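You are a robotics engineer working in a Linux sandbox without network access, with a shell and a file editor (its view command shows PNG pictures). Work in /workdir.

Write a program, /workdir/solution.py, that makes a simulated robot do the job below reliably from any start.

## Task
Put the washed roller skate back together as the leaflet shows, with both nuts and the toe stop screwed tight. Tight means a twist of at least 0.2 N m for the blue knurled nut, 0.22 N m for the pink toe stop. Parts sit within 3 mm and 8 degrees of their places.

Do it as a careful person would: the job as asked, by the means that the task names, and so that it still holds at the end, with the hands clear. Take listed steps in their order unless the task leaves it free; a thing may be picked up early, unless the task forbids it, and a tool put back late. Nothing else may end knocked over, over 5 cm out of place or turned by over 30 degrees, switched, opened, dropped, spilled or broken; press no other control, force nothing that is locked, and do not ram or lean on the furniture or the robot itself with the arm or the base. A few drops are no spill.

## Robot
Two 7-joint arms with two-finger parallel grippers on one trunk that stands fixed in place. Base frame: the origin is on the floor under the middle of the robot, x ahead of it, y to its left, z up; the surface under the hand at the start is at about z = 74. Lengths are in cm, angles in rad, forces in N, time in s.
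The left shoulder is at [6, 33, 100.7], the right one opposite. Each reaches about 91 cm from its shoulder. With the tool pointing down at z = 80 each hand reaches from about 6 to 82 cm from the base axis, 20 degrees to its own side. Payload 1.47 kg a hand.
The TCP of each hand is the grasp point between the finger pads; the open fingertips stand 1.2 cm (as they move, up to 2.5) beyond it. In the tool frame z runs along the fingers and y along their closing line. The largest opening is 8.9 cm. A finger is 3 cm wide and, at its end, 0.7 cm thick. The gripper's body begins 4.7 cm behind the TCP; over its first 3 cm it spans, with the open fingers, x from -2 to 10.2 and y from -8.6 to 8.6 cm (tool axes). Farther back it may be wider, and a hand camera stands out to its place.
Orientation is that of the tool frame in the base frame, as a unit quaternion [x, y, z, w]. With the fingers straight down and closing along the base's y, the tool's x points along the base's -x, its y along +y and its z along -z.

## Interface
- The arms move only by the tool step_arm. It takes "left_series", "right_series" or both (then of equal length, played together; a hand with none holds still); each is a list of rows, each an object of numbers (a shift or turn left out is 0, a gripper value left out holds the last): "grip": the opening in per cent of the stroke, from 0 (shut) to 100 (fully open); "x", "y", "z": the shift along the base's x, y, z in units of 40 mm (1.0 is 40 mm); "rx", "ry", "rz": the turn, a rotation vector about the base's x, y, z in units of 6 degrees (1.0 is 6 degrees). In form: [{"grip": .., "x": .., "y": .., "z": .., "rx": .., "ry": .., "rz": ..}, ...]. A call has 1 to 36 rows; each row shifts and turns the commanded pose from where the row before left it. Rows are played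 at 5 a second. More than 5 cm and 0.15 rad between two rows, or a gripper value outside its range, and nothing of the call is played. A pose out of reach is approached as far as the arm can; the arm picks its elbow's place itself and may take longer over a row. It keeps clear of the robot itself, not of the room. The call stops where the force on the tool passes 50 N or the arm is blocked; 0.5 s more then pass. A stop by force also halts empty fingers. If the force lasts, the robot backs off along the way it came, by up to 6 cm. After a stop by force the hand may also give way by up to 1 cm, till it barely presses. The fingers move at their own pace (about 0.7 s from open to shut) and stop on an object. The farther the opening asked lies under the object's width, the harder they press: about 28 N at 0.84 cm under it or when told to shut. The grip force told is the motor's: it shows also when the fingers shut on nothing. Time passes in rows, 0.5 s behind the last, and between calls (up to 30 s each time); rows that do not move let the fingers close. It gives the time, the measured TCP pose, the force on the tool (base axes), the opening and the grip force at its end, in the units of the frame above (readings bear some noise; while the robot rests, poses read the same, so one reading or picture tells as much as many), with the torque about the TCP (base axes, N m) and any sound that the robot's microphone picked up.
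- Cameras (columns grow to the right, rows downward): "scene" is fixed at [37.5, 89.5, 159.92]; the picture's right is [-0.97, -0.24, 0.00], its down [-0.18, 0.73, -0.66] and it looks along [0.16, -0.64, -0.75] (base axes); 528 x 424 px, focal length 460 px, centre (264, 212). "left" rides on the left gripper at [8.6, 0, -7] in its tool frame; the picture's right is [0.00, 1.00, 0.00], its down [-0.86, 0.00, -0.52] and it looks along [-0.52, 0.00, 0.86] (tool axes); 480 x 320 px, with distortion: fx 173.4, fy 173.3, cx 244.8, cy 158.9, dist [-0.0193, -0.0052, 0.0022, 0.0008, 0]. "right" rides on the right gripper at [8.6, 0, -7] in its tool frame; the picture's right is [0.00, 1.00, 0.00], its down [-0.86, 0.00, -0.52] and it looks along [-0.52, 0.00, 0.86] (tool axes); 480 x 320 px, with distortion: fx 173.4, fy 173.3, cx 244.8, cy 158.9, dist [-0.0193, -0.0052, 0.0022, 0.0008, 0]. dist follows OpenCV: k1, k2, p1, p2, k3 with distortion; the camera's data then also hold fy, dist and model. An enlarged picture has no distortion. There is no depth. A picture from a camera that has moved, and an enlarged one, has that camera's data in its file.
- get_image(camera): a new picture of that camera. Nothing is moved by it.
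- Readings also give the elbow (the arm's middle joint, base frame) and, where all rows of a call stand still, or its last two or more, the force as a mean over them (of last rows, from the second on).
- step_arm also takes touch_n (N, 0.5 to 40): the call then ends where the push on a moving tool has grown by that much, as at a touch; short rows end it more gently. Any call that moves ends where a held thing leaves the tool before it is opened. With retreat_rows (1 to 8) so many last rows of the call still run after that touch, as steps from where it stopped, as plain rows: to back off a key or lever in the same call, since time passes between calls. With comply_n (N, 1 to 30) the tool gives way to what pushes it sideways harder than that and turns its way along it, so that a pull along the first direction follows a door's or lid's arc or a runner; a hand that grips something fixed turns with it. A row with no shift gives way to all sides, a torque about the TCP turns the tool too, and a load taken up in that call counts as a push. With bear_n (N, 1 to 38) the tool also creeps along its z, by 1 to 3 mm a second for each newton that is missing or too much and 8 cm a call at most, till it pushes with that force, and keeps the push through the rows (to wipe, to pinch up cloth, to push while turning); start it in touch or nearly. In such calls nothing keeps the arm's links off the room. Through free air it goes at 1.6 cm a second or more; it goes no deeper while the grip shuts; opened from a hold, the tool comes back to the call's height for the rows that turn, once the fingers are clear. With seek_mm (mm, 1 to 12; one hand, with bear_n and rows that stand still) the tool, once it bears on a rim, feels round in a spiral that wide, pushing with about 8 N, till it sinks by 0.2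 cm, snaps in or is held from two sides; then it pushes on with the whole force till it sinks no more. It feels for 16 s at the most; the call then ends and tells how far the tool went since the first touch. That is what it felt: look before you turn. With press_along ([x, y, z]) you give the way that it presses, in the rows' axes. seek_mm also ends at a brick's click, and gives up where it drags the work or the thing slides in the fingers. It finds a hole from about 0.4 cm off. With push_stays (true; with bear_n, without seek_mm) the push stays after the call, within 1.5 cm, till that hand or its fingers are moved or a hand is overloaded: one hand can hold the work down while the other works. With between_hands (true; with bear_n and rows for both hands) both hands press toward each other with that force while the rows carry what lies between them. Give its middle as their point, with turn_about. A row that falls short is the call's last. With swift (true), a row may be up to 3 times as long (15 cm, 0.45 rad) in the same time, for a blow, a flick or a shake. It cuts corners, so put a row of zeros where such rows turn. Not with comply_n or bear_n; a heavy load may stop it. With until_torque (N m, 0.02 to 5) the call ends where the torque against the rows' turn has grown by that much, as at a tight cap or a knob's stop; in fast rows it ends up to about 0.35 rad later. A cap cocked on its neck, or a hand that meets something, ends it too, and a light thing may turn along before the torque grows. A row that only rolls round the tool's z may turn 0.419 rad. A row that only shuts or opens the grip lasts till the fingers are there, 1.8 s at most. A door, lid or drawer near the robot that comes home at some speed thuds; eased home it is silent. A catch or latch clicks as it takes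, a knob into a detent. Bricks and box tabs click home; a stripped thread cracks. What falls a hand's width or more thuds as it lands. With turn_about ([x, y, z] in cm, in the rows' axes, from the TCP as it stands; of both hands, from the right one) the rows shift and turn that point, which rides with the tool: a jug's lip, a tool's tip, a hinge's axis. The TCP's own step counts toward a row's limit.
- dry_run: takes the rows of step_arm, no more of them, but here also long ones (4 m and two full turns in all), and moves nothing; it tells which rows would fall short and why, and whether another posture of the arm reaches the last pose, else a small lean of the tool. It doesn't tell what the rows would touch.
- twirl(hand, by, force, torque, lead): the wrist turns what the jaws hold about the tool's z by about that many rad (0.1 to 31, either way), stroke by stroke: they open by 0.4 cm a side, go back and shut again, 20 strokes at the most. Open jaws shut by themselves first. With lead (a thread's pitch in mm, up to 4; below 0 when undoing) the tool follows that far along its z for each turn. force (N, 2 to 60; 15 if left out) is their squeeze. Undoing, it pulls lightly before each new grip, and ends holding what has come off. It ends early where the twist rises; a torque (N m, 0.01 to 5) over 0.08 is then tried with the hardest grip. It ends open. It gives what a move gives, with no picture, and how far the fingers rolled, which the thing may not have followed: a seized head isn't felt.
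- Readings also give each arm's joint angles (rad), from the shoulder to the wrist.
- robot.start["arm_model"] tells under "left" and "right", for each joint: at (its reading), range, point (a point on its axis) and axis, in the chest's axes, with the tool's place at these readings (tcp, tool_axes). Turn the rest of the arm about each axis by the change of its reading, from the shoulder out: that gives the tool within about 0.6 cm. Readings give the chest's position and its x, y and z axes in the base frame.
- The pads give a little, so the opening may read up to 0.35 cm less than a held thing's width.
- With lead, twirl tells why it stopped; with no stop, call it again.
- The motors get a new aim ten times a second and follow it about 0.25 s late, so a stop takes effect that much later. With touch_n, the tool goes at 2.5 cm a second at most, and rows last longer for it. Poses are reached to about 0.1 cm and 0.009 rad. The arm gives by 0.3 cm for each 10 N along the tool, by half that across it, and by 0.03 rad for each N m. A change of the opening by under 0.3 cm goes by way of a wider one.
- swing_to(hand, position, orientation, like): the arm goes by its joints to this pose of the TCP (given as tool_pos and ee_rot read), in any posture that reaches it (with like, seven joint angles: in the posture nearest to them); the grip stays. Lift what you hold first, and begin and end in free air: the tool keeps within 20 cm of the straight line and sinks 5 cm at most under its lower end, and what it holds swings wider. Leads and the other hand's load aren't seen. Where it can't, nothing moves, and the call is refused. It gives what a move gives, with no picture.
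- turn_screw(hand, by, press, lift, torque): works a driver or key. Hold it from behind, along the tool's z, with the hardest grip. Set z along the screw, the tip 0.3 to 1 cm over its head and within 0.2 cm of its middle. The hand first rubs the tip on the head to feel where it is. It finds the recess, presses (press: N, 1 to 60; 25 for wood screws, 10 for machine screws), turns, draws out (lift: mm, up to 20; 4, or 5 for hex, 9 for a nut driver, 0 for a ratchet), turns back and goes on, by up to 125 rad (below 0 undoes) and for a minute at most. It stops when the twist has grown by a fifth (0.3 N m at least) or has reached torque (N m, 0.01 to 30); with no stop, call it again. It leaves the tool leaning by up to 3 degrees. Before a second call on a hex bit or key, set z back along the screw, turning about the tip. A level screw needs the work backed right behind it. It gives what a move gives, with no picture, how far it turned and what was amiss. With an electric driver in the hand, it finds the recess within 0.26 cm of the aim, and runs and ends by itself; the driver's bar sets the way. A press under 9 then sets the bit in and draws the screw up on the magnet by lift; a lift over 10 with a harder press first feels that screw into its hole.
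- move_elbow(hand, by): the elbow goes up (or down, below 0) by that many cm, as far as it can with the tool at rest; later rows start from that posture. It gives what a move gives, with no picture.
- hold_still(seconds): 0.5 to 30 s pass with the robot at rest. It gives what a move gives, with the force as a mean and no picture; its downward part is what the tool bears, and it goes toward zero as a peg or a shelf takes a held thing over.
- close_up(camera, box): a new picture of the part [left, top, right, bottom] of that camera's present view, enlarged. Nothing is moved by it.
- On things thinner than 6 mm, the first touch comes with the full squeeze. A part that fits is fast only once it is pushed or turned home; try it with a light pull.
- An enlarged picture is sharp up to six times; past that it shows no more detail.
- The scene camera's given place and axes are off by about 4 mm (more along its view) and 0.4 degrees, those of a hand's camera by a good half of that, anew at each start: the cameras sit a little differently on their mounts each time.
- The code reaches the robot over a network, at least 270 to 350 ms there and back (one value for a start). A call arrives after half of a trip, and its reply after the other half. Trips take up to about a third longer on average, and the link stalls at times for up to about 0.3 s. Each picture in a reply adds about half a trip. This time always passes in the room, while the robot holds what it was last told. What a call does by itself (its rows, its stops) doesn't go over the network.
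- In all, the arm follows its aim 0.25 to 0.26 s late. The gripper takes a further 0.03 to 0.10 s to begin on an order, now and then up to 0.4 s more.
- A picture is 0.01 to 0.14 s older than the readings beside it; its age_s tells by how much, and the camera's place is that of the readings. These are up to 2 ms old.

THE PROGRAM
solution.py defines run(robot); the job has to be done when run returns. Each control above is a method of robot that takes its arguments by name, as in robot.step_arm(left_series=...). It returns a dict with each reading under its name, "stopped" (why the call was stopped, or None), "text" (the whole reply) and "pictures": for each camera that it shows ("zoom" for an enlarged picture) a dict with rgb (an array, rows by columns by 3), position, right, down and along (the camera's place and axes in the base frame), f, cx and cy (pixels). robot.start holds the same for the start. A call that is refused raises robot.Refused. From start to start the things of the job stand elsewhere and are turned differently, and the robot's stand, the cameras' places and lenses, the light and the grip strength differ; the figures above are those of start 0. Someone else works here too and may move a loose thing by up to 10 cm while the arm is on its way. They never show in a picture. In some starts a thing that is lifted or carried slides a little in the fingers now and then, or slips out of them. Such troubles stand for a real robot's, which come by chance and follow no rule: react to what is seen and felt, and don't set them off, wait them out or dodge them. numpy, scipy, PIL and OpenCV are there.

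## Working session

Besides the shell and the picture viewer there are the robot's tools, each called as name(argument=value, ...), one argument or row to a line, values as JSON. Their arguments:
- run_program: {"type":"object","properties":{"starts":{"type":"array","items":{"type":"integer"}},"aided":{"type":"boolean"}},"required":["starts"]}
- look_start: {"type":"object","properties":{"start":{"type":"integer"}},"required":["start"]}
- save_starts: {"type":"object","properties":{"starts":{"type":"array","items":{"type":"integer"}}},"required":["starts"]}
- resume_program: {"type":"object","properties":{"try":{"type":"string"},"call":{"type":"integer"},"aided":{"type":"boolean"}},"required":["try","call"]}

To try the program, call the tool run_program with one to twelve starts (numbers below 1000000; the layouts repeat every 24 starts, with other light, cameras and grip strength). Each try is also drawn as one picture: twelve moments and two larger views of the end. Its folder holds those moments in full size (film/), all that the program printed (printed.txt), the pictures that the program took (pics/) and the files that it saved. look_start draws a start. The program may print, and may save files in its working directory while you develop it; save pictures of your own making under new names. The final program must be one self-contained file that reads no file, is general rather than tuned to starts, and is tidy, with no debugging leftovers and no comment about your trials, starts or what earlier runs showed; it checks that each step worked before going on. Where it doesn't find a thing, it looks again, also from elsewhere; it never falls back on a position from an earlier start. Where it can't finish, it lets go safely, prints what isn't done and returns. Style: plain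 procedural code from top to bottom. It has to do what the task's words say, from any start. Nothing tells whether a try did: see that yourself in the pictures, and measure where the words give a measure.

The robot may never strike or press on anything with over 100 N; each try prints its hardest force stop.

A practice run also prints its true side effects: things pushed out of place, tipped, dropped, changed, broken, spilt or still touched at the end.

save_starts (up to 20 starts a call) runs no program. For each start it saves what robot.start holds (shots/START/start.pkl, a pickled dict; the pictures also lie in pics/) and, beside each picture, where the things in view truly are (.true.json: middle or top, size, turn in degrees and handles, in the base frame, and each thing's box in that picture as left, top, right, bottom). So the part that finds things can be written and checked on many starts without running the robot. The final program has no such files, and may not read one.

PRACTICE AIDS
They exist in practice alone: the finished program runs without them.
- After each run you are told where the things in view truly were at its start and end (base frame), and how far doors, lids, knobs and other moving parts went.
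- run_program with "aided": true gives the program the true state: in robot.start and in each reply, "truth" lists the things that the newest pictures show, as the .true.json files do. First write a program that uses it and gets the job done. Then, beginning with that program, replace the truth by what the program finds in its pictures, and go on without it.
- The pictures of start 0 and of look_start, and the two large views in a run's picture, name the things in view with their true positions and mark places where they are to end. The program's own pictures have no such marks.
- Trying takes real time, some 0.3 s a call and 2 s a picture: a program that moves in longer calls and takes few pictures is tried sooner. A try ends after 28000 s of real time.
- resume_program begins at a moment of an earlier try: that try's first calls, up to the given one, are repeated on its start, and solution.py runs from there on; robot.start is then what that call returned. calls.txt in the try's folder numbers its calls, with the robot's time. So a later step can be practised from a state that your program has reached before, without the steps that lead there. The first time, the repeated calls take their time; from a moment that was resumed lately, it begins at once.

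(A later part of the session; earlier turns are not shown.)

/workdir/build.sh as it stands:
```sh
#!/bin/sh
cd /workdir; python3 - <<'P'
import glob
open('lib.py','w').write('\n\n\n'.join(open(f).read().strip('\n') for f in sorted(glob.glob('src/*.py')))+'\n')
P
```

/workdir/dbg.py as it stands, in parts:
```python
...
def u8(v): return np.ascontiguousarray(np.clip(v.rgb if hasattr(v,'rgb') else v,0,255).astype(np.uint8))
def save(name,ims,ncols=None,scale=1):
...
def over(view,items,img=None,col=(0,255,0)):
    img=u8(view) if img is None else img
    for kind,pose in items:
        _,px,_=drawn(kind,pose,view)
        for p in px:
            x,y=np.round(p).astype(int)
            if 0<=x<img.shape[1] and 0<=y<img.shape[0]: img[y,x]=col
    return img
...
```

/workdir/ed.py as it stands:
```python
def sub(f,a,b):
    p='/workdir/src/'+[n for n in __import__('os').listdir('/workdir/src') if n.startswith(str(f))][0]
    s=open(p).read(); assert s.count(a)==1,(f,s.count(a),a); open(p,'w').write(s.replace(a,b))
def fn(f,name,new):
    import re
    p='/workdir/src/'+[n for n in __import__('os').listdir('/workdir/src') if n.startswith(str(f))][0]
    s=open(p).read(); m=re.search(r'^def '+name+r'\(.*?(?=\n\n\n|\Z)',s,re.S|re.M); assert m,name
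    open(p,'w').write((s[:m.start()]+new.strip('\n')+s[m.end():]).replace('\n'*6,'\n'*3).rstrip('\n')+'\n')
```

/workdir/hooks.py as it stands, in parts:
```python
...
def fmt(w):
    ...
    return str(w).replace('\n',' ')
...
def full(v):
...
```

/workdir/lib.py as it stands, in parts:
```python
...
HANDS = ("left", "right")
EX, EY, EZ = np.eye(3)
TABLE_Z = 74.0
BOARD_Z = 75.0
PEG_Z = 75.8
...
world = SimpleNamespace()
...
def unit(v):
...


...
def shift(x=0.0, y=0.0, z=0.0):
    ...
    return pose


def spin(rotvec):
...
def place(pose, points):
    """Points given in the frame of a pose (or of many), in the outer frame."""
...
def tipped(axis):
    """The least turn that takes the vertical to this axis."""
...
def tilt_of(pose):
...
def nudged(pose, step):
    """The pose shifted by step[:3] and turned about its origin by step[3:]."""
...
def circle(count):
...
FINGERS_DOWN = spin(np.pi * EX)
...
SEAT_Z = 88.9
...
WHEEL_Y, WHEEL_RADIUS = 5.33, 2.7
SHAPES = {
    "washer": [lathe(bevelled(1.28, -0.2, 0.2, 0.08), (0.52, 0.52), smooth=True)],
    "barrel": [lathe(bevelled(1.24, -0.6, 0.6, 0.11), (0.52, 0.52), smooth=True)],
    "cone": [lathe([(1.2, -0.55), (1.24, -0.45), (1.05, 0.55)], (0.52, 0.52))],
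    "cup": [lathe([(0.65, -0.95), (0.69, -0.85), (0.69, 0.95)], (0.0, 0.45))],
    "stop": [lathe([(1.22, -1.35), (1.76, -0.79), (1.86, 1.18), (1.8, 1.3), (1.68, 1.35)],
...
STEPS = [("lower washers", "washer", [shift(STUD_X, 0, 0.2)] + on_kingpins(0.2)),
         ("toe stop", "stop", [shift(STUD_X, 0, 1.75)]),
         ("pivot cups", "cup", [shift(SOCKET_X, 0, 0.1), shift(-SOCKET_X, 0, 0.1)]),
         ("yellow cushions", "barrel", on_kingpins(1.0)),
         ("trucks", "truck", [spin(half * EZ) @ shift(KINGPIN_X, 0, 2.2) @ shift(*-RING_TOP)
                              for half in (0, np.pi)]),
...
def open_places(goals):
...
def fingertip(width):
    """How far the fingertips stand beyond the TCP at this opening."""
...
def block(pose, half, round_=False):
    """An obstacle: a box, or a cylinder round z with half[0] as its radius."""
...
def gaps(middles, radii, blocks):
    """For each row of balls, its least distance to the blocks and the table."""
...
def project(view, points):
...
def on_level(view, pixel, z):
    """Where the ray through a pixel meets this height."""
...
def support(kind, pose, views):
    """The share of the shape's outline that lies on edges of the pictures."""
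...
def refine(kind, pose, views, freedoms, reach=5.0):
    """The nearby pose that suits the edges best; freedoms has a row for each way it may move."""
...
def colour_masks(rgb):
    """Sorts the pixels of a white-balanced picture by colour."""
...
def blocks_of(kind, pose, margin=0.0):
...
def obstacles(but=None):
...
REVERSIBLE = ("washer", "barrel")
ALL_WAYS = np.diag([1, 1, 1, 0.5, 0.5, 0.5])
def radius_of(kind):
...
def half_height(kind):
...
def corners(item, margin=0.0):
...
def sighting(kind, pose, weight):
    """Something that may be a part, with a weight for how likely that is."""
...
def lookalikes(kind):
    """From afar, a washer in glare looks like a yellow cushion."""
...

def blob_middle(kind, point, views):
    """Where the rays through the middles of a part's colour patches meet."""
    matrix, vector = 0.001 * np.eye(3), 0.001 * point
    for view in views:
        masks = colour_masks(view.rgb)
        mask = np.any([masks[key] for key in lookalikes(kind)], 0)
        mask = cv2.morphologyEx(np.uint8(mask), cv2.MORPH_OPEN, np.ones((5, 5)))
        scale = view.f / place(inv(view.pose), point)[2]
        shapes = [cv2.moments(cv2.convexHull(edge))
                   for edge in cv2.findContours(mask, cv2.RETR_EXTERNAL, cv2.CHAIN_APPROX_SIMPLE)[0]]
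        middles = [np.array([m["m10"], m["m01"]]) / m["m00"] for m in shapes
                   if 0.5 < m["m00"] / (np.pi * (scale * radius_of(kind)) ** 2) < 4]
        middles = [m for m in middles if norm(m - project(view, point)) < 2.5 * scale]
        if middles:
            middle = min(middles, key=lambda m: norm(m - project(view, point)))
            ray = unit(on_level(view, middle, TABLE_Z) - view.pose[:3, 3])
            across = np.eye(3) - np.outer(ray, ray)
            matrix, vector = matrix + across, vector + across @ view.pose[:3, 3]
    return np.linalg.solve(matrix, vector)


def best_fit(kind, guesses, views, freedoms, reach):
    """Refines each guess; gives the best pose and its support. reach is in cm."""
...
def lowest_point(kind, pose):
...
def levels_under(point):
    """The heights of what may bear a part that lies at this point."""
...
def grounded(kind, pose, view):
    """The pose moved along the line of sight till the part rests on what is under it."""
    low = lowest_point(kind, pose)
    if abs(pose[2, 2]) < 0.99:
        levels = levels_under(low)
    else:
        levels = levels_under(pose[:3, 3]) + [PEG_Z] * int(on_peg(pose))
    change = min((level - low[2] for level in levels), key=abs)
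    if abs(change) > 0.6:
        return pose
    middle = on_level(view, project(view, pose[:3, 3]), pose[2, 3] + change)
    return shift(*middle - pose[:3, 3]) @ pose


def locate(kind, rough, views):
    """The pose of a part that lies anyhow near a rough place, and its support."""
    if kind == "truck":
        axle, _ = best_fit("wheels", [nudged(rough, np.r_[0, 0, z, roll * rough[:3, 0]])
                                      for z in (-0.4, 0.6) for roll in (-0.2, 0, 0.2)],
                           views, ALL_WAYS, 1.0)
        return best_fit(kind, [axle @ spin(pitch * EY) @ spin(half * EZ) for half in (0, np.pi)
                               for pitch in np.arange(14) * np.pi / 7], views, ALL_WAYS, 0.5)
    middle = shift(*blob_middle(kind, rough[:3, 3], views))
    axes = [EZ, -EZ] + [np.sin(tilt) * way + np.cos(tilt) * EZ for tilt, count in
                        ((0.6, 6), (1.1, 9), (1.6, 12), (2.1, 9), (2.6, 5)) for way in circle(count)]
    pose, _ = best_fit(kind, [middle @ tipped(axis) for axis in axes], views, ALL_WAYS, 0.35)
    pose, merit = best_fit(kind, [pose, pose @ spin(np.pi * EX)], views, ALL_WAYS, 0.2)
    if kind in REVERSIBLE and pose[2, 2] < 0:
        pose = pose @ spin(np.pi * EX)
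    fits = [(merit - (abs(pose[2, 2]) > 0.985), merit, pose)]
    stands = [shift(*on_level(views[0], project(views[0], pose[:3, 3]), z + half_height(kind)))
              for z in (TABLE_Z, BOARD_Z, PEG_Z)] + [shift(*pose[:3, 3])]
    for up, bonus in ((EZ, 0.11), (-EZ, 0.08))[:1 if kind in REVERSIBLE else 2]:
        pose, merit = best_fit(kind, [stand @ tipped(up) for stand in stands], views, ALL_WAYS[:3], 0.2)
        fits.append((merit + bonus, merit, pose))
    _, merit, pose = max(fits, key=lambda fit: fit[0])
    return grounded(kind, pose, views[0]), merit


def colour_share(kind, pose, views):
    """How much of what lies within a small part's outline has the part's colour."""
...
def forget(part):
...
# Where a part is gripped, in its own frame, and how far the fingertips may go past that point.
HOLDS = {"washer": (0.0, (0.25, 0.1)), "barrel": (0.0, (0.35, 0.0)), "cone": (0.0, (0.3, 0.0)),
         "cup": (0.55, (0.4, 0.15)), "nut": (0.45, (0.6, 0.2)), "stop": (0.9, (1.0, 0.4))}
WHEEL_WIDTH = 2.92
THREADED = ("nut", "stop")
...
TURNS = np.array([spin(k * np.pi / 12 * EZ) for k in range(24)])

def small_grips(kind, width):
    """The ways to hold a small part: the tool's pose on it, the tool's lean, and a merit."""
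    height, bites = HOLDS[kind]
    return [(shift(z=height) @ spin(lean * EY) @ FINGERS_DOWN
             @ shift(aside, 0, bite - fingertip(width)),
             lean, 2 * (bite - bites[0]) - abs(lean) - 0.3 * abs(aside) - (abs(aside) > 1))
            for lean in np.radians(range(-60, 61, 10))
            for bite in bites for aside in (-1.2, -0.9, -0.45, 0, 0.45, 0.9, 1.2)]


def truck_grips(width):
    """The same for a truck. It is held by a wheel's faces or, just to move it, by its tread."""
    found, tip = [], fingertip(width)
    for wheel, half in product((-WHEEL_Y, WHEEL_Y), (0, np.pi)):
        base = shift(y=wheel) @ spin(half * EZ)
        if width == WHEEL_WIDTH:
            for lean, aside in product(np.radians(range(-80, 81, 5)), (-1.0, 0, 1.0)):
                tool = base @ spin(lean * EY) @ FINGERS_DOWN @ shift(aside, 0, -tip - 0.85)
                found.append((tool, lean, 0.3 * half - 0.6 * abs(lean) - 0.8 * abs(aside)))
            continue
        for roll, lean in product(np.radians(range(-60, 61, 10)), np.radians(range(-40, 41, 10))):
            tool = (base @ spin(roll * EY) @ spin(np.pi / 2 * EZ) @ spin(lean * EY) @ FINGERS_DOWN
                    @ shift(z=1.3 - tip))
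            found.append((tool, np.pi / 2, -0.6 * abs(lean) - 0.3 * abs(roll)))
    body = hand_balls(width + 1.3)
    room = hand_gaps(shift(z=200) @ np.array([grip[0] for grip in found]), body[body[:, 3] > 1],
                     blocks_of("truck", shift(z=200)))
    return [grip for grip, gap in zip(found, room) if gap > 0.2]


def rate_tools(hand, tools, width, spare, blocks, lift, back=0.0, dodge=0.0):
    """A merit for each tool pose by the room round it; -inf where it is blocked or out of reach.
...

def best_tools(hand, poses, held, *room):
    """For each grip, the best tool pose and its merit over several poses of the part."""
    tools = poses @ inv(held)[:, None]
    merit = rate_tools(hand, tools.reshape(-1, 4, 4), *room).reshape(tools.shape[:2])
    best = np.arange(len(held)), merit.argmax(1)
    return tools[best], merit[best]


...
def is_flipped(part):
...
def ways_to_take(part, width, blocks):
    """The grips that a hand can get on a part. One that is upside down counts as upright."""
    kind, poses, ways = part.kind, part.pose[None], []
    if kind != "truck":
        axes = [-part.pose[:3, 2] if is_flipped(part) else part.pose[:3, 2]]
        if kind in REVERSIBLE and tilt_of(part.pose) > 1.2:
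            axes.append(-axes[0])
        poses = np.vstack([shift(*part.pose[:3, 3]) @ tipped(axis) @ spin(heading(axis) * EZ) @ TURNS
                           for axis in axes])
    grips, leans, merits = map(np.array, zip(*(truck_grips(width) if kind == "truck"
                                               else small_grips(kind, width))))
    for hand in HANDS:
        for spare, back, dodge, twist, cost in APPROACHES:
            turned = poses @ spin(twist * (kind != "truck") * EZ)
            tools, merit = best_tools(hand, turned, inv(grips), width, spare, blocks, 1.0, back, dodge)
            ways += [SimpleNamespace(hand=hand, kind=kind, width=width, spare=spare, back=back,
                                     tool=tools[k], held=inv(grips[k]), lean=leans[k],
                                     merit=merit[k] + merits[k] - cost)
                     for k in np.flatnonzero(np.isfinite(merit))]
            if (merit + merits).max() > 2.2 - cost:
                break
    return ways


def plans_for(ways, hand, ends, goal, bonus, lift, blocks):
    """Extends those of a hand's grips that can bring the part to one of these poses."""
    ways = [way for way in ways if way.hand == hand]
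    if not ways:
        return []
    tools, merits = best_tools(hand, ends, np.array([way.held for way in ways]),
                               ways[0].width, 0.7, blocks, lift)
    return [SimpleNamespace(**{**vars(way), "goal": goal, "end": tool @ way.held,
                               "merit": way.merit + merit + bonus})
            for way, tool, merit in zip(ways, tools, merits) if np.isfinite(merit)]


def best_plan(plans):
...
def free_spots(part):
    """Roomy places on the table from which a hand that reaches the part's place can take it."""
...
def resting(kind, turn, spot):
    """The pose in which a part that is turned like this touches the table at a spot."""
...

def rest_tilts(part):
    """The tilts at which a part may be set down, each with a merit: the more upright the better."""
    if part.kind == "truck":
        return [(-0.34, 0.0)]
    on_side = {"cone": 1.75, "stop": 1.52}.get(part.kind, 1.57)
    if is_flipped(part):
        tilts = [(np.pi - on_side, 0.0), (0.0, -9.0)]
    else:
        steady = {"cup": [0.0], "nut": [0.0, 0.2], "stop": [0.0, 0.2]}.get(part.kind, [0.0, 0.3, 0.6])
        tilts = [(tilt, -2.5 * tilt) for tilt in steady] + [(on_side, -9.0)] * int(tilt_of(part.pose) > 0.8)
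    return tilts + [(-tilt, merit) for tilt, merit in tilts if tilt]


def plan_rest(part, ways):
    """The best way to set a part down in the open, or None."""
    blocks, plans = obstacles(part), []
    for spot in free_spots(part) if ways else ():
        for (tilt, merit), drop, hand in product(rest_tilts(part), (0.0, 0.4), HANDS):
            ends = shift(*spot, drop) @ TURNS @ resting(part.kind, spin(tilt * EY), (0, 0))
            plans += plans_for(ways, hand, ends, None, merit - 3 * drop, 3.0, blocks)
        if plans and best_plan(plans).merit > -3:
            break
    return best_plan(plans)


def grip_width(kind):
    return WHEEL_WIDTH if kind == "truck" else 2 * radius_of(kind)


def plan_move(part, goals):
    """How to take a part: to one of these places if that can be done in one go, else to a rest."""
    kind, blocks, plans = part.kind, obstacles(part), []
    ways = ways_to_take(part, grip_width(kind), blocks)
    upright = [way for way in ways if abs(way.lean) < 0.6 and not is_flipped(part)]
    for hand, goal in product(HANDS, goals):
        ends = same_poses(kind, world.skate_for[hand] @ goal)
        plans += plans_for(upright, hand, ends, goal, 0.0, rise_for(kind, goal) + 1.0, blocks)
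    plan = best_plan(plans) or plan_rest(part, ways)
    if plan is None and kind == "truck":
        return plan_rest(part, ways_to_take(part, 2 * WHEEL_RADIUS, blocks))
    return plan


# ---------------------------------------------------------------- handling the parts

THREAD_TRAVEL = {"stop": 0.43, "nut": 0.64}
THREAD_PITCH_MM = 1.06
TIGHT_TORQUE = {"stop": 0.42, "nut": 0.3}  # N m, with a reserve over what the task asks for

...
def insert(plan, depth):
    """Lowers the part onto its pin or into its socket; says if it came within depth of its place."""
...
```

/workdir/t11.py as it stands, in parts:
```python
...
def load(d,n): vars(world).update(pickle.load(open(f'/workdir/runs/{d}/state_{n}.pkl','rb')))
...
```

```bash
cd /workdir && python3 - <<'E'
from ed import *
sub('50',"""    middle = shift(*blob_middle(kind, rough[:3, 3], views))
""","""    middle = blob_middle(kind, rough[:3, 3], views)
    middles = [np.mean([on_level(view, project(view, middle), z) for view in views], 0)
               for z in [middle[2]] + [z + radius_of(kind) - 0.1 for z in levels_under(middle)]]
""")
sub('50',"""    pose, _ = best_fit(kind, [middle @ tipped(axis) for axis in axes], views, ALL_WAYS, 0.35)
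    pose, merit = best_fit(kind, [pose, pose @ spin(np.pi * EX)], views, ALL_WAYS, 0.2)
""","""    guesses = [shift(*middle) @ tipped(axis) for middle, axis in product(middles, axes)]
    pose, _ = best_fit(kind, guesses, views, ALL_WAYS, 0.35)
    guesses = [pose @ shift(z=z) @ spin(np.pi * EX) for z in (-0.25, 0, 0.25)]
    pose, merit = best_fit(kind, [pose] + guesses, views, ALL_WAYS, 0.2)
""")
E
./build.sh; export OMP_NUM_THREADS=1; python3 t18.py t; python3 t18.py u
cat > /tmp/g.py <<'E'
import sys; sys.path.insert(0,'/workdir'); sys.argv=['x','t']
import hooks,lib
lib.grounded=lambda k,p,v:p
exec(open('/workdir/t18.py').read().split('for r in R')[0]); print(np.sort([r[0] for r in R]).round(2))
E
python3 /tmp/g.py
```

```text
23 019_start22 (227, 228) washer [ 57.2 -29.5  76.2] 24 -> [ 0.09 -0.1  -0.5 ] 25 m 0.85
34 024_start22 (153, 155) stop [83.2 -9.7 75.7] 85 -> [ 0.06  0.44 -0.35] 0 m 0.42
35 024_start22 (188, 189) stop [ 54.1 -15.1  76.7] 85 -> [0.08 0.06 0.08] 30 m 0.63
48 bad 3 time 1.2796826014916103
66 019_start12 (109, 110) cup [50.5 15.7 74.9] 0 -> [ 0.06 -0.33  0.05] 0 m 0.70
125 024_start8 (71, 75) washer [ 53.4 -13.1  76. ] 0 -> [0.07 0.02 0.  ] 0 m 0.55
127 bad 1 time 1.1842725727501817
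[0.05 0.06 0.07 0.09 0.1  0.1  0.1  0.11 0.12 0.12 0.12 0.12 0.12 0.12 0.12 0.12 0.12 0.12 0.13 0.13 0.13 0.13 0.13 0.13 0.13 0.13 0.14 0.14 0.14 0.15 0.15
 0.15 0.15 0.16 0.16 0.16 0.16 0.17 0.17 0.18 0.19 0.19 0.19 0.22 0.23 0.24 0.27 0.73]
```

```bash
cd /workdir && cat > /tmp/g.py <<'E'
import sys; sys.path.insert(0,'/workdir')
from hooks import *
B=[b for b in pickle.load(open('bench.pkl','rb')) if b['t'].get('tilt',0)>10]
ims=[]
for i,ax in ((34,[.19,.98,.1]),(35,[.06,.99,.1])):
    b=B[i]; vars(world).update(b['W']); V=[full(v) for v in b['V']]; c=np.array(b['t']['centre'])
    m=blob_middle('stop',c,V); print(m-c,levels_under(m),[v.f/norm(v.pose[:3,3]-c) for v in V],[unit(v.pose[:3,3]-c) for v in V])
    m=np.mean([on_level(v,project(v,m),c[2]) for v in V],0); print(m-c)
    for a in circle(12)[1:6]:
        p=shift(*m)@tipped(a); o=[]
        for k in range(3): p=refine('stop',p,V,ALL_WAYS,10); o+=[p[:3,3]-c,p[:3,2],round(support('stop',p,V),2)]
        print(a,*o)
    ims+=[u8(v) for v in V]+[255*colour_masks(v.rgb)['stop'] for v in V]
save('a.png',ims,4,.6)
E
python3 /tmp/g.py
```

```text
[-0.18  0.09  1.05] [74.0] [np.float64(28.29820932064121), np.float64(22.150889733085734)] [array([-0.21, -0.06,  0.98]), array([-0.14, -0.6 ,  0.79])]
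[0.03 0.54 0.  ]
[0.87 0.5  0.  ] [0.04 0.44 0.08] [ 0.85  0.52 -0.05] 0.18 [0.02 0.42 0.02] [ 0.84  0.52 -0.11] 0.18 [-0.02  0.37  0.04] [ 0.88  0.47 -0.04] 0.16
[0.5  0.87 0.  ] [-0.03  0.46  0.06] [0.41 0.89 0.2 ] 0.24 [-0.06  0.25  0.38] [0.37 0.91 0.16] 0.26 [-0.05  0.11  0.59] [0.29 0.95 0.12] 0.3
[0. 1. 0.] [0.1  0.52 0.01] [0.2  0.98 0.08] 0.5 [0.1  0.52 0.01] [0.2  0.98 0.08] 0.49 [0.1  0.52 0.01] [0.2  0.98 0.08] 0.49
[-0.5   0.87  0.  ] [0.19 0.44 0.12] [-0.54  0.84 -0.08] 0.18 [0.2  0.44 0.01] [-0.55  0.84 -0.  ] 0.21 [0.23 0.44 0.02] [-0.61  0.79 -0.  ] 0.2
[-0.87  0.5   0.  ] [0.09 0.48 0.22] [-0.83  0.56  0.01] 0.23 [0.16 0.42 0.39] [-0.83  0.56  0.03] 0.25 [0.25 0.51 0.16] [-0.83  0.54  0.13] 0.3
[0.02 0.07 0.97] [75.0] [np.float64(30.02190752144727), np.float64(25.158660204073957)] [array([-0.02,  0.1 ,  0.99]), array([ 0.02, -0.51,  0.86])]
[0.02 0.32 0.  ]
[0.87 0.5  0.  ] [-0.08  0.17  0.  ] [ 0.9   0.32 -0.28] 0.21 [-0.09  0.12 -0.  ] [ 0.91  0.17 -0.37] 0.24 [-0.08  0.09  0.03] [ 0.92  0.15 -0.36] 0.25
[0.5  0.87 0.  ] [-0.05  0.14  0.29] [0.3  0.93 0.2 ] 0.28 [0.06 0.03 0.56] [0.09 0.99 0.08] 0.47 [0.1  0.02 0.57] [0.05 1.   0.07] 0.54
[0. 1. 0.] [ 0.1  -0.06  0.09] [ 0.05  0.98 -0.21] 0.4 [ 0.1  -0.23  0.45] [ 0.03  0.99 -0.16] 0.51 [ 0.1  -0.23  0.46] [ 0.04  0.99 -0.16] 0.5
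[-0.5   0.87  0.  ] [0.14 0.21 0.41] [-0.59  0.8   0.11] 0.25 [0.14 0.22 0.42] [-0.6   0.79  0.16] 0.24 [0.14 0.22 0.42] [-0.59  0.79  0.15] 0.25
[-0.87  0.5   0.  ] [0.19 0.19 0.16] [-0.81  0.57 -0.12] 0.23 [ 0.33  0.17 -0.09] [-0.86  0.45 -0.24] 0.33 [0.31 0.03 0.1 ] [-0.9   0.3  -0.31] 0.37
```

View /workdir/v/a.png

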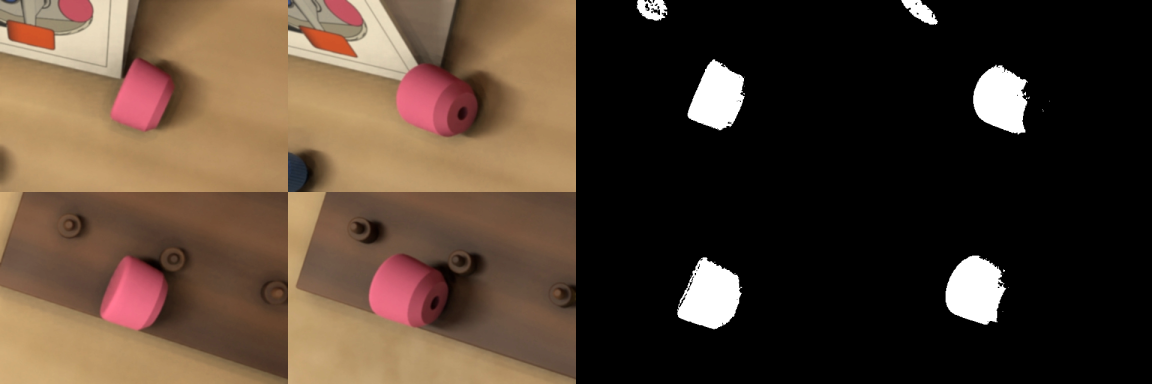

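```bash
cd /workdir && python3 - <<'E'
from ed import *
fn('50','blob_middle','''def blob_middle(kind, point, views):
    """Where the rays through the middles of a part's colour patches meet."""
    matrix, vector = 0.001 * np.eye(3), 0.001 * point
    colours = ("stop", "cone") if kind == "stop" else lookalikes(kind)  # pink is red in the shade
    for view in views:
        masks = colour_masks(view.rgb)
        mask = np.uint8(np.any([masks[key] for key in colours], 0))
        mask = cv2.morphologyEx(mask, cv2.MORPH_OPEN, np.ones((5, 5)))
        edges = cv2.findContours(mask, cv2.RETR_EXTERNAL, cv2.CHAIN_APPROX_SIMPLE)[0]
        scale = view.f / place(inv(view.pose), point)[2]
        middles = [np.array([m["m10"], m["m01"]]) / m["m00"]
                   for m in (cv2.moments(cv2.convexHull(edge)) for edge in edges)
                   if 0.5 < m["m00"] / (np.pi * (scale * radius_of(kind)) ** 2) < 4]
        middles = [m for m in middles if norm(m - project(view, point)) < 2.5 * scale]
        if middles:
            middle = min(middles, key=lambda m: norm(m - project(view, point)))
            ray = unit(on_level(view, middle, TABLE_Z) - view.pose[:3, 3])
            across = np.eye(3) - np.outer(ray, ray)
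            matrix, vector = matrix + across, vector + across @ view.pose[:3, 3]
    return np.linalg.solve(matrix, vector)
''')
fn('50','locate','''def free_fit(kind, rough, views):
    """The best pose of a small part that may be turned any way, and its support."""
    axes = [EZ, -EZ]
    for tilt, count in ((0.6, 6), (1.1, 9), (1.6, 12), (2.1, 9), (2.6, 5)):
        axes += list(np.sin(tilt) * circle(count) + np.cos(tilt) * EZ)
    middle = blob_middle(kind, rough[:3, 3], views)
    lying = max(levels_under(middle)) + radius_of(kind) if middle[2] < SEAT_Z - 4 else middle[2]
    lying = np.mean([on_level(view, project(view, middle), lying) for view in views], 0)
    best = []
    for start in [middle, lying, *lying + 0.4 * circle(4)]:
        guesses = [shift(*start) @ tipped(axis) for axis in axes]
        pose, _ = best_fit(kind, guesses, views, ALL_WAYS, 0.35)
        flips = [pose @ shift(z=z) @ spin(np.pi * EX) for z in (-0.25, 0, 0.25)]
        pose, merit = best_fit(kind, [pose] + flips + best, views, ALL_WAYS, 0.2)
        best = [pose]
        if merit > 0.72 or colour_share(kind, pose, views) < 0.15:
            break
    return pose @ spin(np.pi * EX) if kind in REVERSIBLE and pose[2, 2] < 0 else pose, merit


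def locate(kind, rough, views):
    """The pose of a part that lies anyhow near a rough place, and its support."""
    if kind == "truck":
        axle, _ = best_fit("wheels", [nudged(rough, np.r_[0, 0, z, roll * rough[:3, 0]])
                                      for z in (-0.4, 0.6) for roll in (-0.2, 0, 0.2)],
                           views, ALL_WAYS, 1.0)
        return best_fit(kind, [axle @ spin(pitch * EY) @ spin(half * EZ) for half in (0, np.pi)
                               for pitch in np.arange(14) * np.pi / 7], views, ALL_WAYS, 0.5)
    pose, merit = free_fit(kind, rough, views)
    fits = [(merit - (abs(pose[2, 2]) > 0.985), merit, pose)]
    stands = [shift(*on_level(views[0], project(views[0], pose[:3, 3]), z + half_height(kind)))
              for z in (TABLE_Z, BOARD_Z, PEG_Z)] + [shift(*pose[:3, 3])]
    for up, bonus in ((EZ, 0.11), (-EZ, 0.08))[:1 if kind in REVERSIBLE else 2]:
        guesses = [stand @ tipped(up) for stand in stands]
        pose, merit = best_fit(kind, guesses, views, ALL_WAYS[:3], 0.2)
        fits.append((merit + bonus, merit, pose))
    _, merit, pose = max(fits, key=lambda fit: fit[0])
    return grounded(kind, pose, views[0]), merit
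''')
sub('50','abs(change) > 0.6','abs(change) > (0.35 if abs(pose[2, 2]) < 0.99 else 0.6)')
E
./build.sh; export OMP_NUM_THREADS=1; python3 t18.py t; sed -i 's/\[::4\]/[::int(sys.argv[2])]/' t18.py; python3 t18.py u 1
```

```text
48 bad 0 time 1.5360244115193684
99 017_start8 (68, 72) washer [ 53.4 -13.1  76. ] 0 -> [ 0.12 -0.03  0.  ] 0 m 0.53
265 019_start12 (136, 138) stop [ 97.1 -22.1  75.4] 0 -> [-0.06 -0.   -0.05] 0 m 0.55
267 019_start13 (61, 63) stop [60.  -1.  75.4] 0 -> [0.47 0.45 0.44] 89 m 0.41
359 019_start22 (136, 138) cup [71.3 20.2 74.9] 0 -> [ 0.12 -0.14  0.05] 0 m 0.49
500 024_start8 (71, 75) washer [ 53.4 -13.1  76. ] 0 -> [0.07 0.02 0.  ] 0 m 0.55
508 bad 1 time 0.7796347554274431
```

```bash
cd /workdir && cat > /tmp/g.py <<'E'
import sys; sys.path.insert(0,'/workdir')
from hooks import *
B=[b for b in pickle.load(open('bench.pkl','rb')) if b['t'].get('tilt',0)<=10]
ims=[]
for i in (267,265,359):
    b=B[i]; vars(world).update(b['W']); V=[full(v) for v in b['V']]; c=np.array(b['t']['centre']); k=b['kind']
    m=blob_middle(k,c,V); p,s=best_fit(k,[shift(*c)],V,ALL_WAYS[:3],.2); print(m-c,p[:3,3]-c,s)
    ims+=[over(v,[(k,p)]) for v in V]+[255*(colour_masks(v.rgb)[k]|colour_masks(v.rgb)['cone']) for v in V]
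save('a.png',ims,4,.7)
E
python3 /tmp/g.py
```

```text
[ 0.4  -0.41  0.13] [ 0.06 -0.08 -0.22] 0.42015065262810886
[0.07 0.12 0.05] [-0.02  0.04 -0.21] 0.5458995980124244
[ 0.17 -0.37  0.12] [ 0.09  0.07 -0.25] 0.2583402408737697
```

View /workdir/v/a.png

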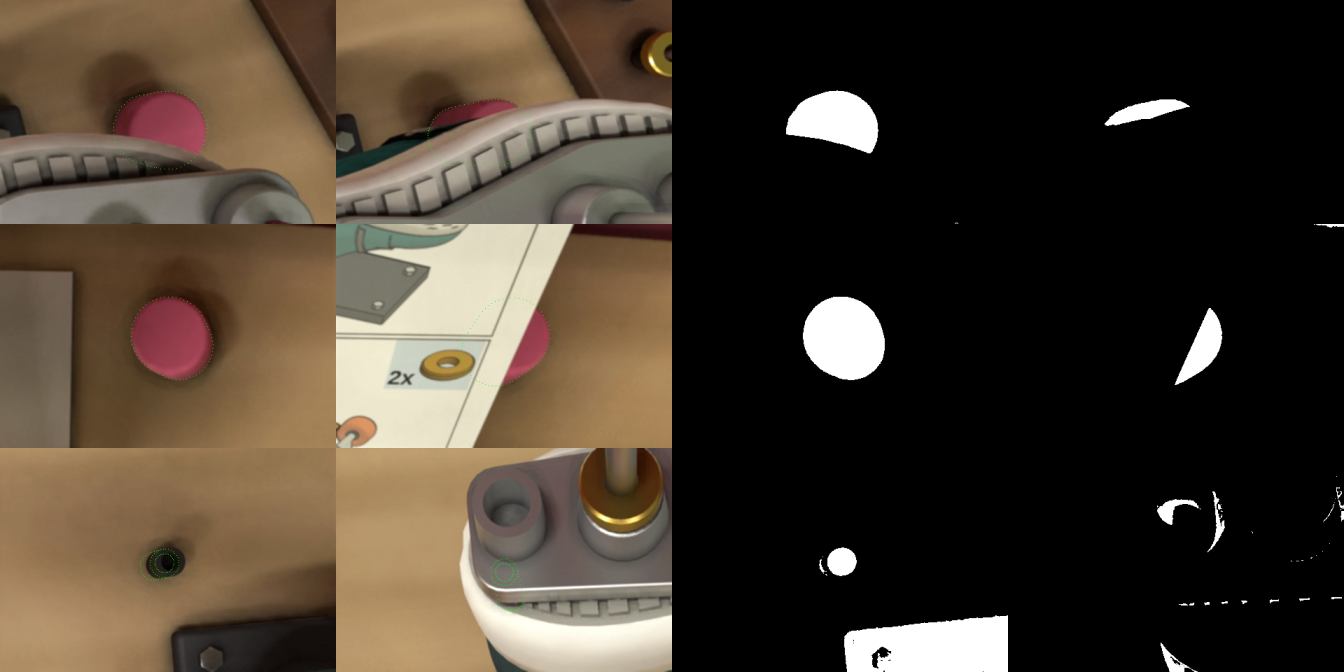

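```bash
cd /workdir && cat > t19.py <<'E'
from t11 import *
import glob
from multiprocessing import Pool
cv2.setNumThreads(1); lib.note=lambda *w:0
S=[]
for d in sorted(glob.glob('runs/01[89]_start*')):
    if os.path.exists(d+'/log.txt'): S+=[(d[5:],int(l.split()[4]),l.split()[5]) for l in open(d+'/log.txt') if '== call' in l]
def settle(kind,pose):
    if kind=='truck': return pose
    t=tilt_of(pose); return resting(kind,np.eye(4) if t<.7 else spin(np.pi*EX) if t>2.5 else shift(*-pose[:3,3])@pose,pose[:2,3])
def case(i):
    r=np.random.default_rng(i); d,n,kind=S[r.integers(len(S))]; load(d,n)
    same=[p for p in world.parts if p.kind==kind]
    if same: forget(same[0])
    world.setbacks={h:[] for h in HANDS}; near=i%2
    for _ in range(200):
        xy=place(world.skate,[r.uniform(-16,20),r.uniform(-13,13),0])[:2] if near else world.skate[:2,3]+r.uniform(-1,1,2)*[26,45]
        if kind=='truck': tilt=r.choice([-.34,1.2,-2,2.2,-2.6,3.1])
        else: tilt=r.choice([0] if kind=='washer' else [0,0,1.57] if kind=='barrel' else [1.57]*4+[0,np.pi] if kind=='cup' else [0,1.57,np.pi])
        pose=resting(kind,spin(r.uniform(0,7)*EZ)@spin(tilt*EY),xy); pose[2,3]+=max(levels_under(pose[:3,3]))-TABLE_Z
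        pts=np.vstack([corners(b) for b in blocks_of(kind,pose)]); pts[:,2]=np.maximum(pts[:,2]+.1,lowest_point(kind,pose)[2]+.1)
        if gaps(pts,0,obstacles())>0 and place(world.leaflet.back,pose[:3,3])[0]<0: break
    p=sighting(kind,pose,9); p.exact=True; world.parts.append(p)
    goals=next(open_places(g) for _,k,g in STEPS if k==kind and sum(any(np.allclose(m.goal,x) for m in world.mounted) for x in g)<len(g))
    goals=[x for x in goals if not any(np.allclose(m.goal,x) for m in world.mounted)]
    return p,goals,f"{i} {d} {kind} n{len(world.mounted)} tilt {tilt:.1f} at {pose[:3,3].round(1)} local {place(inv(world.skate),pose[:3,3])[:2].round(1)}"
def one(i):
    p,goals,s=case(i); t0=time.time(); ms=[]
    for k in range(5):
        plan=plan_move(p,goals)
        if plan is None: break
        ms.append(round(plan.merit,1))
        if plan.goal is not None: return 1,i%2,k,time.time()-t0,s+f' {ms}'
        flip=spin(np.pi*EX) if is_flipped(p) else np.eye(4)
        p.pose=settle(p.kind,plan.end@flip)
    return 0,i%2,k,time.time()-t0,s+' '+fmt(ms)
if __name__=='__main__':
    I=range(int(sys.argv[1])) if len(sys.argv)==2 else list(map(int,sys.argv[1:]))
    with Pool(2) as P: R=P.map(one,I,1)
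    for r in R:
        if not r[0]: print(r[4],f'{r[3]:.0f}s')
    print('ok far/near',[f'{sum(r[0] for r in R if r[1]==n)}/{sum(r[1]==n for r in R)}' for n in (0,1)],'moves',np.bincount([r[2] for r in R if r[0]]),'time',np.mean([r[3] for r in R]).round(1),max(r[3] for r in R))
E
export OMP_NUM_THREADS=1; time python3 t19.py 120
```

```text
5 019_start17 nut n14 tilt 3.1 at [58.3  1.8 74.9] local [13.1  0.4]  1s
9 018_start4 washer n12 tilt 0.0 at [68.8 -9.9 74.2] local [ 9.8 10.8]  0s
10 019_start19 truck n9 tilt 3.1 at [42.9 44.3 76.7] local [-29.6 -15.2]  0s
12 019_start13 washer n12 tilt 0.0 at [ 81.1 -13.2  74.2] local [28.  23.2]  0s
13 019_start22 washer n13 tilt 0.0 at [71.1 -5.  74.2] local [14.8  8.1]  0s
14 018_start14 truck n8 tilt -2.6 at [50.8 38.1 77.7] local [-18.3  -7.2]  0s
15 019_start23 truck n8 tilt -2.6 at [70.4  4.5 76.7] local [ 0.5 12.4]  0s
21 018_start21 cone n10 tilt 3.1 at [63.5  9.  75.6] local [5.8 5.5]  1s
22 019_start19 truck n8 tilt 3.1 at [34.7 12.7 76.7] local [  2.  -23.4]  0s
23 018_start10 washer n12 tilt 0.0 at [48.4 -2.3 74.2] local [ 7.1 -9.7]  0s
32 019_start22 truck n8 tilt -2.6 at [72.7 52.2 76.7] local [-42.5   9.7]  0s
35 018_start12 cup n4 tilt 1.6 at [45.1 17.3 74.7] local [-12.5 -13. ]  0s
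38 018_start16 truck n9 tilt 2.2 at [35.9 46.  76.7] local [-21.2 -22.2]  0s
41 019_start17 washer n12 tilt 0.0 at [48.2  3.2 74.2] local [11.6 -9.7]  0s
47 018_start12 washer n2 tilt 0.0 at [ 58.4 -10.1  74.2] local [14.9  0.3]  0s
48 018_start14 washer n1 tilt 0.0 at [63.  21.1 75.2] local [-1.2  5. ]  1s
49 018_start10 nut n14 tilt 1.6 at [55.3 -0.5 76.2] local [ 5.4 -2.8]  0s
56 018_start3 truck n9 tilt -2.6 at [32.9 68.  76.7] local [-43.3 -25. ]  0s
57 018_start11 barrel n6 tilt 1.6 at [66.9 14.  75.2] local [0.9 8.9]  0s
61 018_start4 washer n13 tilt 0.0 at [ 62.4 -11.9  74.2] local [11.8  4.4]  0s
63 018_start7 truck n8 tilt 2.2 at [ 55.2 -14.9  77.7] local [19.7 -7.9]  1s
64 018_start9 truck n8 tilt 3.1 at [ 39.8 -27.1  76.7] local [ 41.9 -18.2]  0s
65 018_start15 washer n0 tilt 0.0 at [ 60.4 -18.2  74.2] local [17.9  2.5]  0s
67 019_start19 cone n10 tilt 3.1 at [56.3  9.3 75.6] local [ 5.5 -1.8]  1s
68 018_start7 cone n11 tilt 1.6 at [81.2 20.5 75.2] local [-15.6  18.1]  0s
71 019_start7 washer n0 tilt 0.0 at [69.8  1.9 74.2] local [3.  6.8]  0s
78 019_start18 washer n12 tilt 0.0 at [79.6 26.4 74.2] local [-1.6 21.6]  0s
81 018_start11 cup n4 tilt 1.6 at [68.8 23.3 74.7] local [-8.4 10.7]  0s
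82 019_start18 truck n9 tilt 2.2 at [53.3 64.3 77.7] local [-39.5  -4.8]  0s
87 019_start13 washer n13 tilt 0.0 at [49.4  2.6 74.2] local [12.2 -8.5]  0s
89 019_start22 washer n2 tilt 0.0 at [69.  -2.  74.2] local [11.7  6. ]  0s
90 019_start17 cone n10 tilt 1.6 at [67.4 16.6 75.2] local [-1.6  9.5]  0s
96 019_start20 barrel n7 tilt 1.6 at [70.2 14.2 75.2] local [-4.3 12.2]  0s
99 019_start7 washer n2 tilt 0.0 at [64.8 -1.3 75.2] local [6.1 1.8]  1s
107 018_start12 cup n4 tilt 1.6 at [47.   3.1 74.7] local [  1.7 -11. ]  0s
109 019_start12 stop n3 tilt 1.6 at [64.6 -9.5 75.9] local [14.3  6.5]  0s
112 018_start15 cup n5 tilt 1.6 at [75.9 26.6 74.7] local [-26.9  17.8]  0s
115 019_start17 washer n1 tilt 0.0 at [59.1  9.2 75.2] local [5.7 1.1]  1s
116 018_start16 cup n5 tilt 1.6 at [77.7 65.9 74.7] local [-41.1  19.6]  0s
118 018_start4 washer n2 tilt 0.0 at [ 80.7 -20.1  74.2] local [20.  22.7]  0s
ok far/near ['43/60', '37/60'] moves [51 21  7  1] time 3.9 43.85118532180786
real	3m55.381s
user	7m38.041s
sys	0m5.446s
```

```bash
cd /workdir && cp -r src src_v2 && python3 - <<'E'
from ed import *
sub('60','"washer": (0.0, (0.25, 0.1))','"washer": (0.0, (0.25, 0.1, -0.03))')
sub('60',''', "barrel": (0.0, (0.35, 0.0)), "cone": (0.0, (0.3, 0.0)),
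         "cup": (0.55, (0.4, 0.15)), "nut"''',''', "barrel": (0.0, (0.35, 0.0)),
         "cone": (0.0, (0.3, 0.0)), "cup": (0.55, (0.4, 0.15)),
         "nut"''')
fn('60','small_grips','''def grip_width(kind):
    return WHEEL_WIDTH if kind == "truck" else 2 * radius_of(kind)


def cross_width(kind):
    """The width for a crosswise grip, which serves only to move a part into the open."""
    return 2 * WHEEL_RADIUS if kind == "truck" else SHAPES[kind][0].high - SHAPES[kind][-1].low


def small_grips(kind, width):
    """The ways to hold a small part: the tool's pose on it, the tool's lean, and a merit."""
    (height, bites), found = HOLDS[kind], []
    for lean, bite, aside in product(np.radians(range(-140, 141, 10)), bites,
                                     (-1.2, -0.9, -0.45, 0, 0.45, 0.9, 1.2)):
        tool = spin(lean * EY) @ FINGERS_DOWN @ shift(aside, 0, bite - fingertip(width))
        merit = 2 * (bite - bites[0]) - 1.5 * (bite < 0) - 0.3 * abs(aside) - (abs(aside) > 1)
        if width == grip_width(kind):
            found.append((shift(z=height * (abs(lean) < 1.5)) @ tool, lean, merit - abs(lean)))
        elif lean == 0:
            found.append((spin(np.pi / 2 * EY) @ spin(np.pi / 2 * EZ) @ tool, np.pi / 2, merit))
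            found.append((spin(np.pi / 2 * EY) @ spin(-np.pi / 2 * EZ) @ tool, np.pi / 2, merit))
    return found
''')
sub('60','range(-80, 81, 5)','range(-180, 180, 5)')
sub('60','''    grips, leans, merits = map(np.array, zip(*(truck_grips(width) if kind == "truck"
                                               else small_grips(kind, width))))
    for hand in HANDS:
''','''    found = truck_grips(width) if kind == "truck" else [
        grip for grip in small_grips(kind, width) if abs(grip[1]) < 1.1 + tilt_of(poses[0])]
    for hand in HANDS if found else ():
        grips, leans, merits = map(np.array, zip(*found))
''')
sub('60','''        for roll, lean in product(np.radians(range(-60, 61, 10)), np.radians(range(-40, 41, 10))):
''','''        for roll, lean in np.radians(list(product(range(-180, 180, 15), range(-50, 51, 10)))):
''')
sub('60','-0.6 * abs(lean) - 0.3 * abs(roll)','-0.6 * abs(lean) - 0.2 * abs(roll)')
fn('60','rest_tilts','''def rest_tilts(part):
    """The tilts at which a part may be set down, from the best to the worst, with their merits."""
    if part.kind == "truck":
        return [(-0.34, 0.0), (1.2, -6.0), (-2.0, -9.0), (2.2, -12.0), (-2.8, -15.0)]
    on_side = {"cone": 1.75, "stop": 1.52}.get(part.kind, 1.57)
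    if is_flipped(part):
        tilts = [(np.pi - on_side, 0.0), (0.0, -9.0)]
    else:
        steady = {"cup": [0], "nut": [0, 0.2], "stop": [0, 0.2]}.get(part.kind, [0, 0.3, 0.6])
        tilts = [(tilt, -2.5 * tilt) for tilt in steady]
        tilts += [(on_side, -9.0)] * int(tilt_of(part.pose) > 0.8)
    return [(sign * tilt, merit) for tilt, merit in tilts for sign in ((1, -1) if tilt else (1,))]
''')
fn('60','plan_rest','''def plan_rest(part, ways):
    """The best way to set a part down in the open, or None."""
    blocks, plans = obstacles(part), []
    spots = free_spots(part) if ways else ()
    for (tilt, merit), spot, drop in product(rest_tilts(part), spots, (0.0, 0.4)):
        merit -= 3 * drop + 2 * (spot is not spots[0])
        if not plans or best_plan(plans).merit < best_plan(ways).merit + merit + 2.7:
            ends = shift(*spot, drop) @ TURNS @ resting(part.kind, spin(tilt * EY), (0, 0))
            for hand in HANDS:
                plans += plans_for(ways, hand, ends, None, merit, 3.0, blocks)
    return best_plan(plans)
''')
sub('60','''def grip_width(kind):
    return WHEEL_WIDTH if kind == "truck" else 2 * radius_of(kind)


def plan_move''','def plan_move')
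sub('60','''    plan = best_plan(plans) or plan_rest(part, ways)
    if plan is None and kind == "truck":
        return plan_rest(part, ways_to_take(part, 2 * WHEEL_RADIUS, blocks))
    return plan
''','''    return (best_plan(plans) or plan_rest(part, ways)
            or plan_rest(part, ways_to_take(part, cross_width(kind), blocks)))
''')
E
./build.sh; python3 -c "
from lib import *
print([(round(t,2),round(lowest_point('truck',spin(t*EY))[2],2)) for t in np.arange(-3,3.1,.2)])" | sed 's/np.float64//g'; export OMP_NUM_THREADS=1; time python3 t19.py 120
```

```text
[((-3.0), (-2.7)), ((-2.8), (-2.7)), ((-2.6), (-2.7)), ((-2.4), (-2.7)), ((-2.2), (-2.69)), ((-2.0), (-2.73)), ((-1.8), (-3.24)), ((-1.6), (-3.63)), ((-1.4), (-3.97)), ((-1.2), (-4.17)), ((-1.0), (-4.2)), ((-0.8), (-4.07)), ((-0.6), (-3.77)), ((-0.4), (-3.33)), ((-0.2), (-3.45)), ((0.0), (-3.76)), ((0.2), (-3.96)), ((0.4), (-4.03)), ((0.6), (-3.93)), ((0.8), (-3.7)), ((1.0), (-3.32)), ((1.2), (-2.83)), ((1.4), (-2.7)), ((1.6), (-2.7)), ((1.8), (-2.7)), ((2.0), (-2.69)), ((2.2), (-2.69)), ((2.4), (-2.7)), ((2.6), (-2.7)), ((2.8), (-2.7)), ((3.0), (-2.7))]
5 019_start17 nut n14 tilt 3.1 at [58.3  1.8 74.9] local [13.1  0.4]  1s
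21 018_start21 cone n10 tilt 3.1 at [63.5  9.  75.6] local [5.8 5.5]  1s
47 018_start12 washer n2 tilt 0.0 at [ 58.4 -10.1  74.2] local [14.9  0.3]  0s
48 018_start14 washer n1 tilt 0.0 at [63.  21.1 75.2] local [-1.2  5. ]  1s
49 018_start10 nut n14 tilt 1.6 at [55.3 -0.5 76.2] local [ 5.4 -2.8]  1s
52 019_start7 cup n4 tilt 1.6 at [49.7 45.  74.7] local [-40.2 -13.4] -5.10 -5.10 -5.10 -5.10 -5.10 37s
61 018_start4 washer n13 tilt 0.0 at [ 62.4 -11.9  74.2] local [11.8  4.4]  1s
67 019_start19 cone n10 tilt 3.1 at [56.3  9.3 75.6] local [ 5.5 -1.8]  1s
71 019_start7 washer n0 tilt 0.0 at [69.8  1.9 74.2] local [3.  6.8]  0s
78 019_start18 washer n12 tilt 0.0 at [79.6 26.4 74.2] local [-1.6 21.6]  0s
81 018_start11 cup n4 tilt 1.6 at [68.8 23.3 74.7] local [-8.4 10.7] -5.30 -5.00 -5.00 -5.00 -5.00 78s
89 019_start22 washer n2 tilt 0.0 at [69.  -2.  74.2] local [11.7  6. ]  1s
99 019_start7 washer n2 tilt 0.0 at [64.8 -1.3 75.2] local [6.1 1.8]  1s
104 019_start18 cup n5 tilt 3.1 at [68.  -0.8 76. ] local [25.6 10. ] -4.10 2.50 -5.00 -5.00 -5.00 42s
107 018_start12 cup n4 tilt 1.6 at [47.   3.1 74.7] local [  1.7 -11. ]  1s
115 019_start17 washer n1 tilt 0.0 at [59.1  9.2 75.2] local [5.7 1.1]  1s
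ok far/near ['56/60', '48/60'] moves [61 27 16] time 5.6 77.89281105995178
real	5m39.136s
user	10m59.352s
sys	0m9.351s
```

```bash
cd /workdir && cat > /tmp/g.py <<'E'
import sys; sys.path.insert(0,'/workdir')
from t19 import *
def f(a):
    i,az=a
    p,goals,s=case(i); spot=free_spots(p)[0]
    p.pose=resting('cup',spin(az*EZ)@spin(1.57*EY),spot); t0=time.time()
    W=ways_to_take(p,grip_width('cup'),obstacles(p)); plan=plan_move(p,goals)
    return fmt([i,spot,round(np.degrees(az)),sorted({(w.hand[0],round(np.degrees(w.lean))) for w in W if abs(w.lean)<1}),'->',plan.hand,round(np.degrees(plan.lean)),plan.merit,plan.goal is not None,time.time()-t0])
def g(a):
    k,x=a; p,goals,s=case(52); world.parts=[]; world.leaflet=block(shift(200),(1,1,1)); p=sighting(k,resting(k,np.eye(4),(x,-33)),1)
    return len(ways_to_take(p,grip_width(k),[]))>0
with Pool(2) as P:
    print(*P.map(f,[(i,az) for i in (52,81) for az in np.arange(8)*np.pi/4],1),sep='\n')
    for k in ('washer','cup','nut','stop'): print(k,[x for x,ok in zip(range(84,98),P.map(g,[(k,x) for x in range(84,98)])) if ok][-1:])
E
OMP_NUM_THREADS=1 python3 /tmp/g.py
```

```text
52 [48 20] 0 l -50 -> left -80 -5.05 False 9.71
52 [48 20] 45 l 40 l 50 -> left 40 1.67 False 2.81
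52 [48 20] 90 l -50 l 40 l 50 -> left 40 1.89 False 2.77
52 [48 20] 135 l -50 l 40 l 50 r -50 r 50 -> left 40 1.73 False 2.70
52 [48 20] 180 l -50 l 40 l 50 r -50 r 30 r 40 r 50 -> right 30 2.28 True 2.34
52 [48 20] 225 l -50 l 30 l 40 l 50 r -50 r 30 r 40 r 50 -> right 30 2.37 True 2.24
52 [48 20] 270 l -50 l 30 l 40 l 50 r -50 r 30 r 40 r 50 -> right 30 2.27 True 2.37
52 [48 20] 315  -> left -90 -5.10 False 8.08
81 [40 4] 0  -> left -90 -5.11 False 11.32
81 [40 4] 45 l -50 l 50 r -50 -> right -70 -4.99 False 13.86
81 [40 4] 90 l 40 l 50 r 40 r 50 -> right 40 1.43 False 3.53
81 [40 4] 135 l 40 l 50 r -50 r 40 r 50 -> left 70 -5.01 False 18.91
81 [40 4] 180 l -50 l 40 l 50 r -50 r 30 r 40 r 50 -> right 30 1.75 True 2.71
81 [40 4] 225 l -50 l 30 l 40 l 50 r -50 r 30 r 40 r 50 -> right 30 2.24 True 3.12
81 [40 4] 270 l -50 l 30 l 40 l 50 r -50 r 30 r 40 r 50 -> left 30 2.08 True 3.20
81 [40 4] 315 r 40 r 50 -> right 40 1.98 False 3.22
washer [89]
cup [94]
nut [94]
stop [94]
```

```bash
cd /workdir && python3 - <<'E'
from ed import *
fn('60','best_tools','''def best_tools(hand, poses, bonus, held, *room):
    """For each grip, the best tool pose and its merit over several poses of the part."""
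    tools = poses @ inv(held)[:, None]
    merit = bonus + rate_tools(hand, tools.reshape(-1, 4, 4), *room).reshape(tools.shape[:2])
    best = np.arange(len(held)), merit.argmax(1)
    return tools[best], merit[best]
''')
sub('60','''            tools, merit = best_tools(hand, turned, inv(grips), width, spare, blocks, 1.0, back, dodge)
''','''            tools, merit = best_tools(hand, turned, merits[:, None] - cost, inv(grips),
                                      width, spare, blocks, 1.0, back, dodge)
''')
sub('60','''lean=leans[k],
                                     merit=merit[k] + merits[k] - cost)''','''lean=leans[k],
                                     merit=merit[k])''')
sub('60','(merit + merits).max() > 2.2 - cost','merit.max() > 2.2 - 2 * cost')
sub('60','best_tools(hand, ends, np.array','best_tools(hand, ends, bonus, np.array')
sub('60','way.merit + merit + bonus','way.merit + merit')
sub('60','''            for hand in HANDS:
                plans += plans_for(ways, hand, ends, None, merit, 3.0, blocks)
''','''            # On its side, a part is easiest to take with its top toward the robot.
            away = (1 + ends[:, 0, 2] * (-1 if is_flipped(part) else 1)) * (abs(tilt) > 1)
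            for hand in HANDS:
                plans += plans_for(ways, hand, ends, None, merit - 2.5 * away, 3.0, blocks)
''')
E
./build.sh; export OMP_NUM_THREADS=1; time timeout 570 python3 t19.py 52 81 104 $(seq 120 2 330)
```

```text
128 019_start18 barrel n7 tilt 0.0 at [56.6 18.8 75.6] local [ 6.  -1.5]  1s
172 018_start3 washer n2 tilt 0.0 at [80.  32.6 74.2] local [-7.8 22. ]  0s
264 018_start13 cup n4 tilt 1.6 at [56.7  1.  74.7] local [13.8 -1.2]  1s
266 018_start4 cup n5 tilt 1.6 at [55.2 -5.3 75.7] local [ 5.1 -2.7]  1s
294 018_start13 stop n3 tilt 1.6 at [59.8 27.3 75.9] local [-12.5   1.9]  1s
298 018_start7 cone n11 tilt 1.6 at [69.5  0.9 75.2] local [4.  6.5]  1s
324 018_start7 cone n11 tilt 0.0 at [68.4 10.2 75.6] local [-5.3  5.3]  1s
ok far/near ['101/108', '1/1'] moves [57 35 10] time 4.4 22.545377731323242
real	4m1.450s
user	7m51.821s
sys	0m5.549s
```

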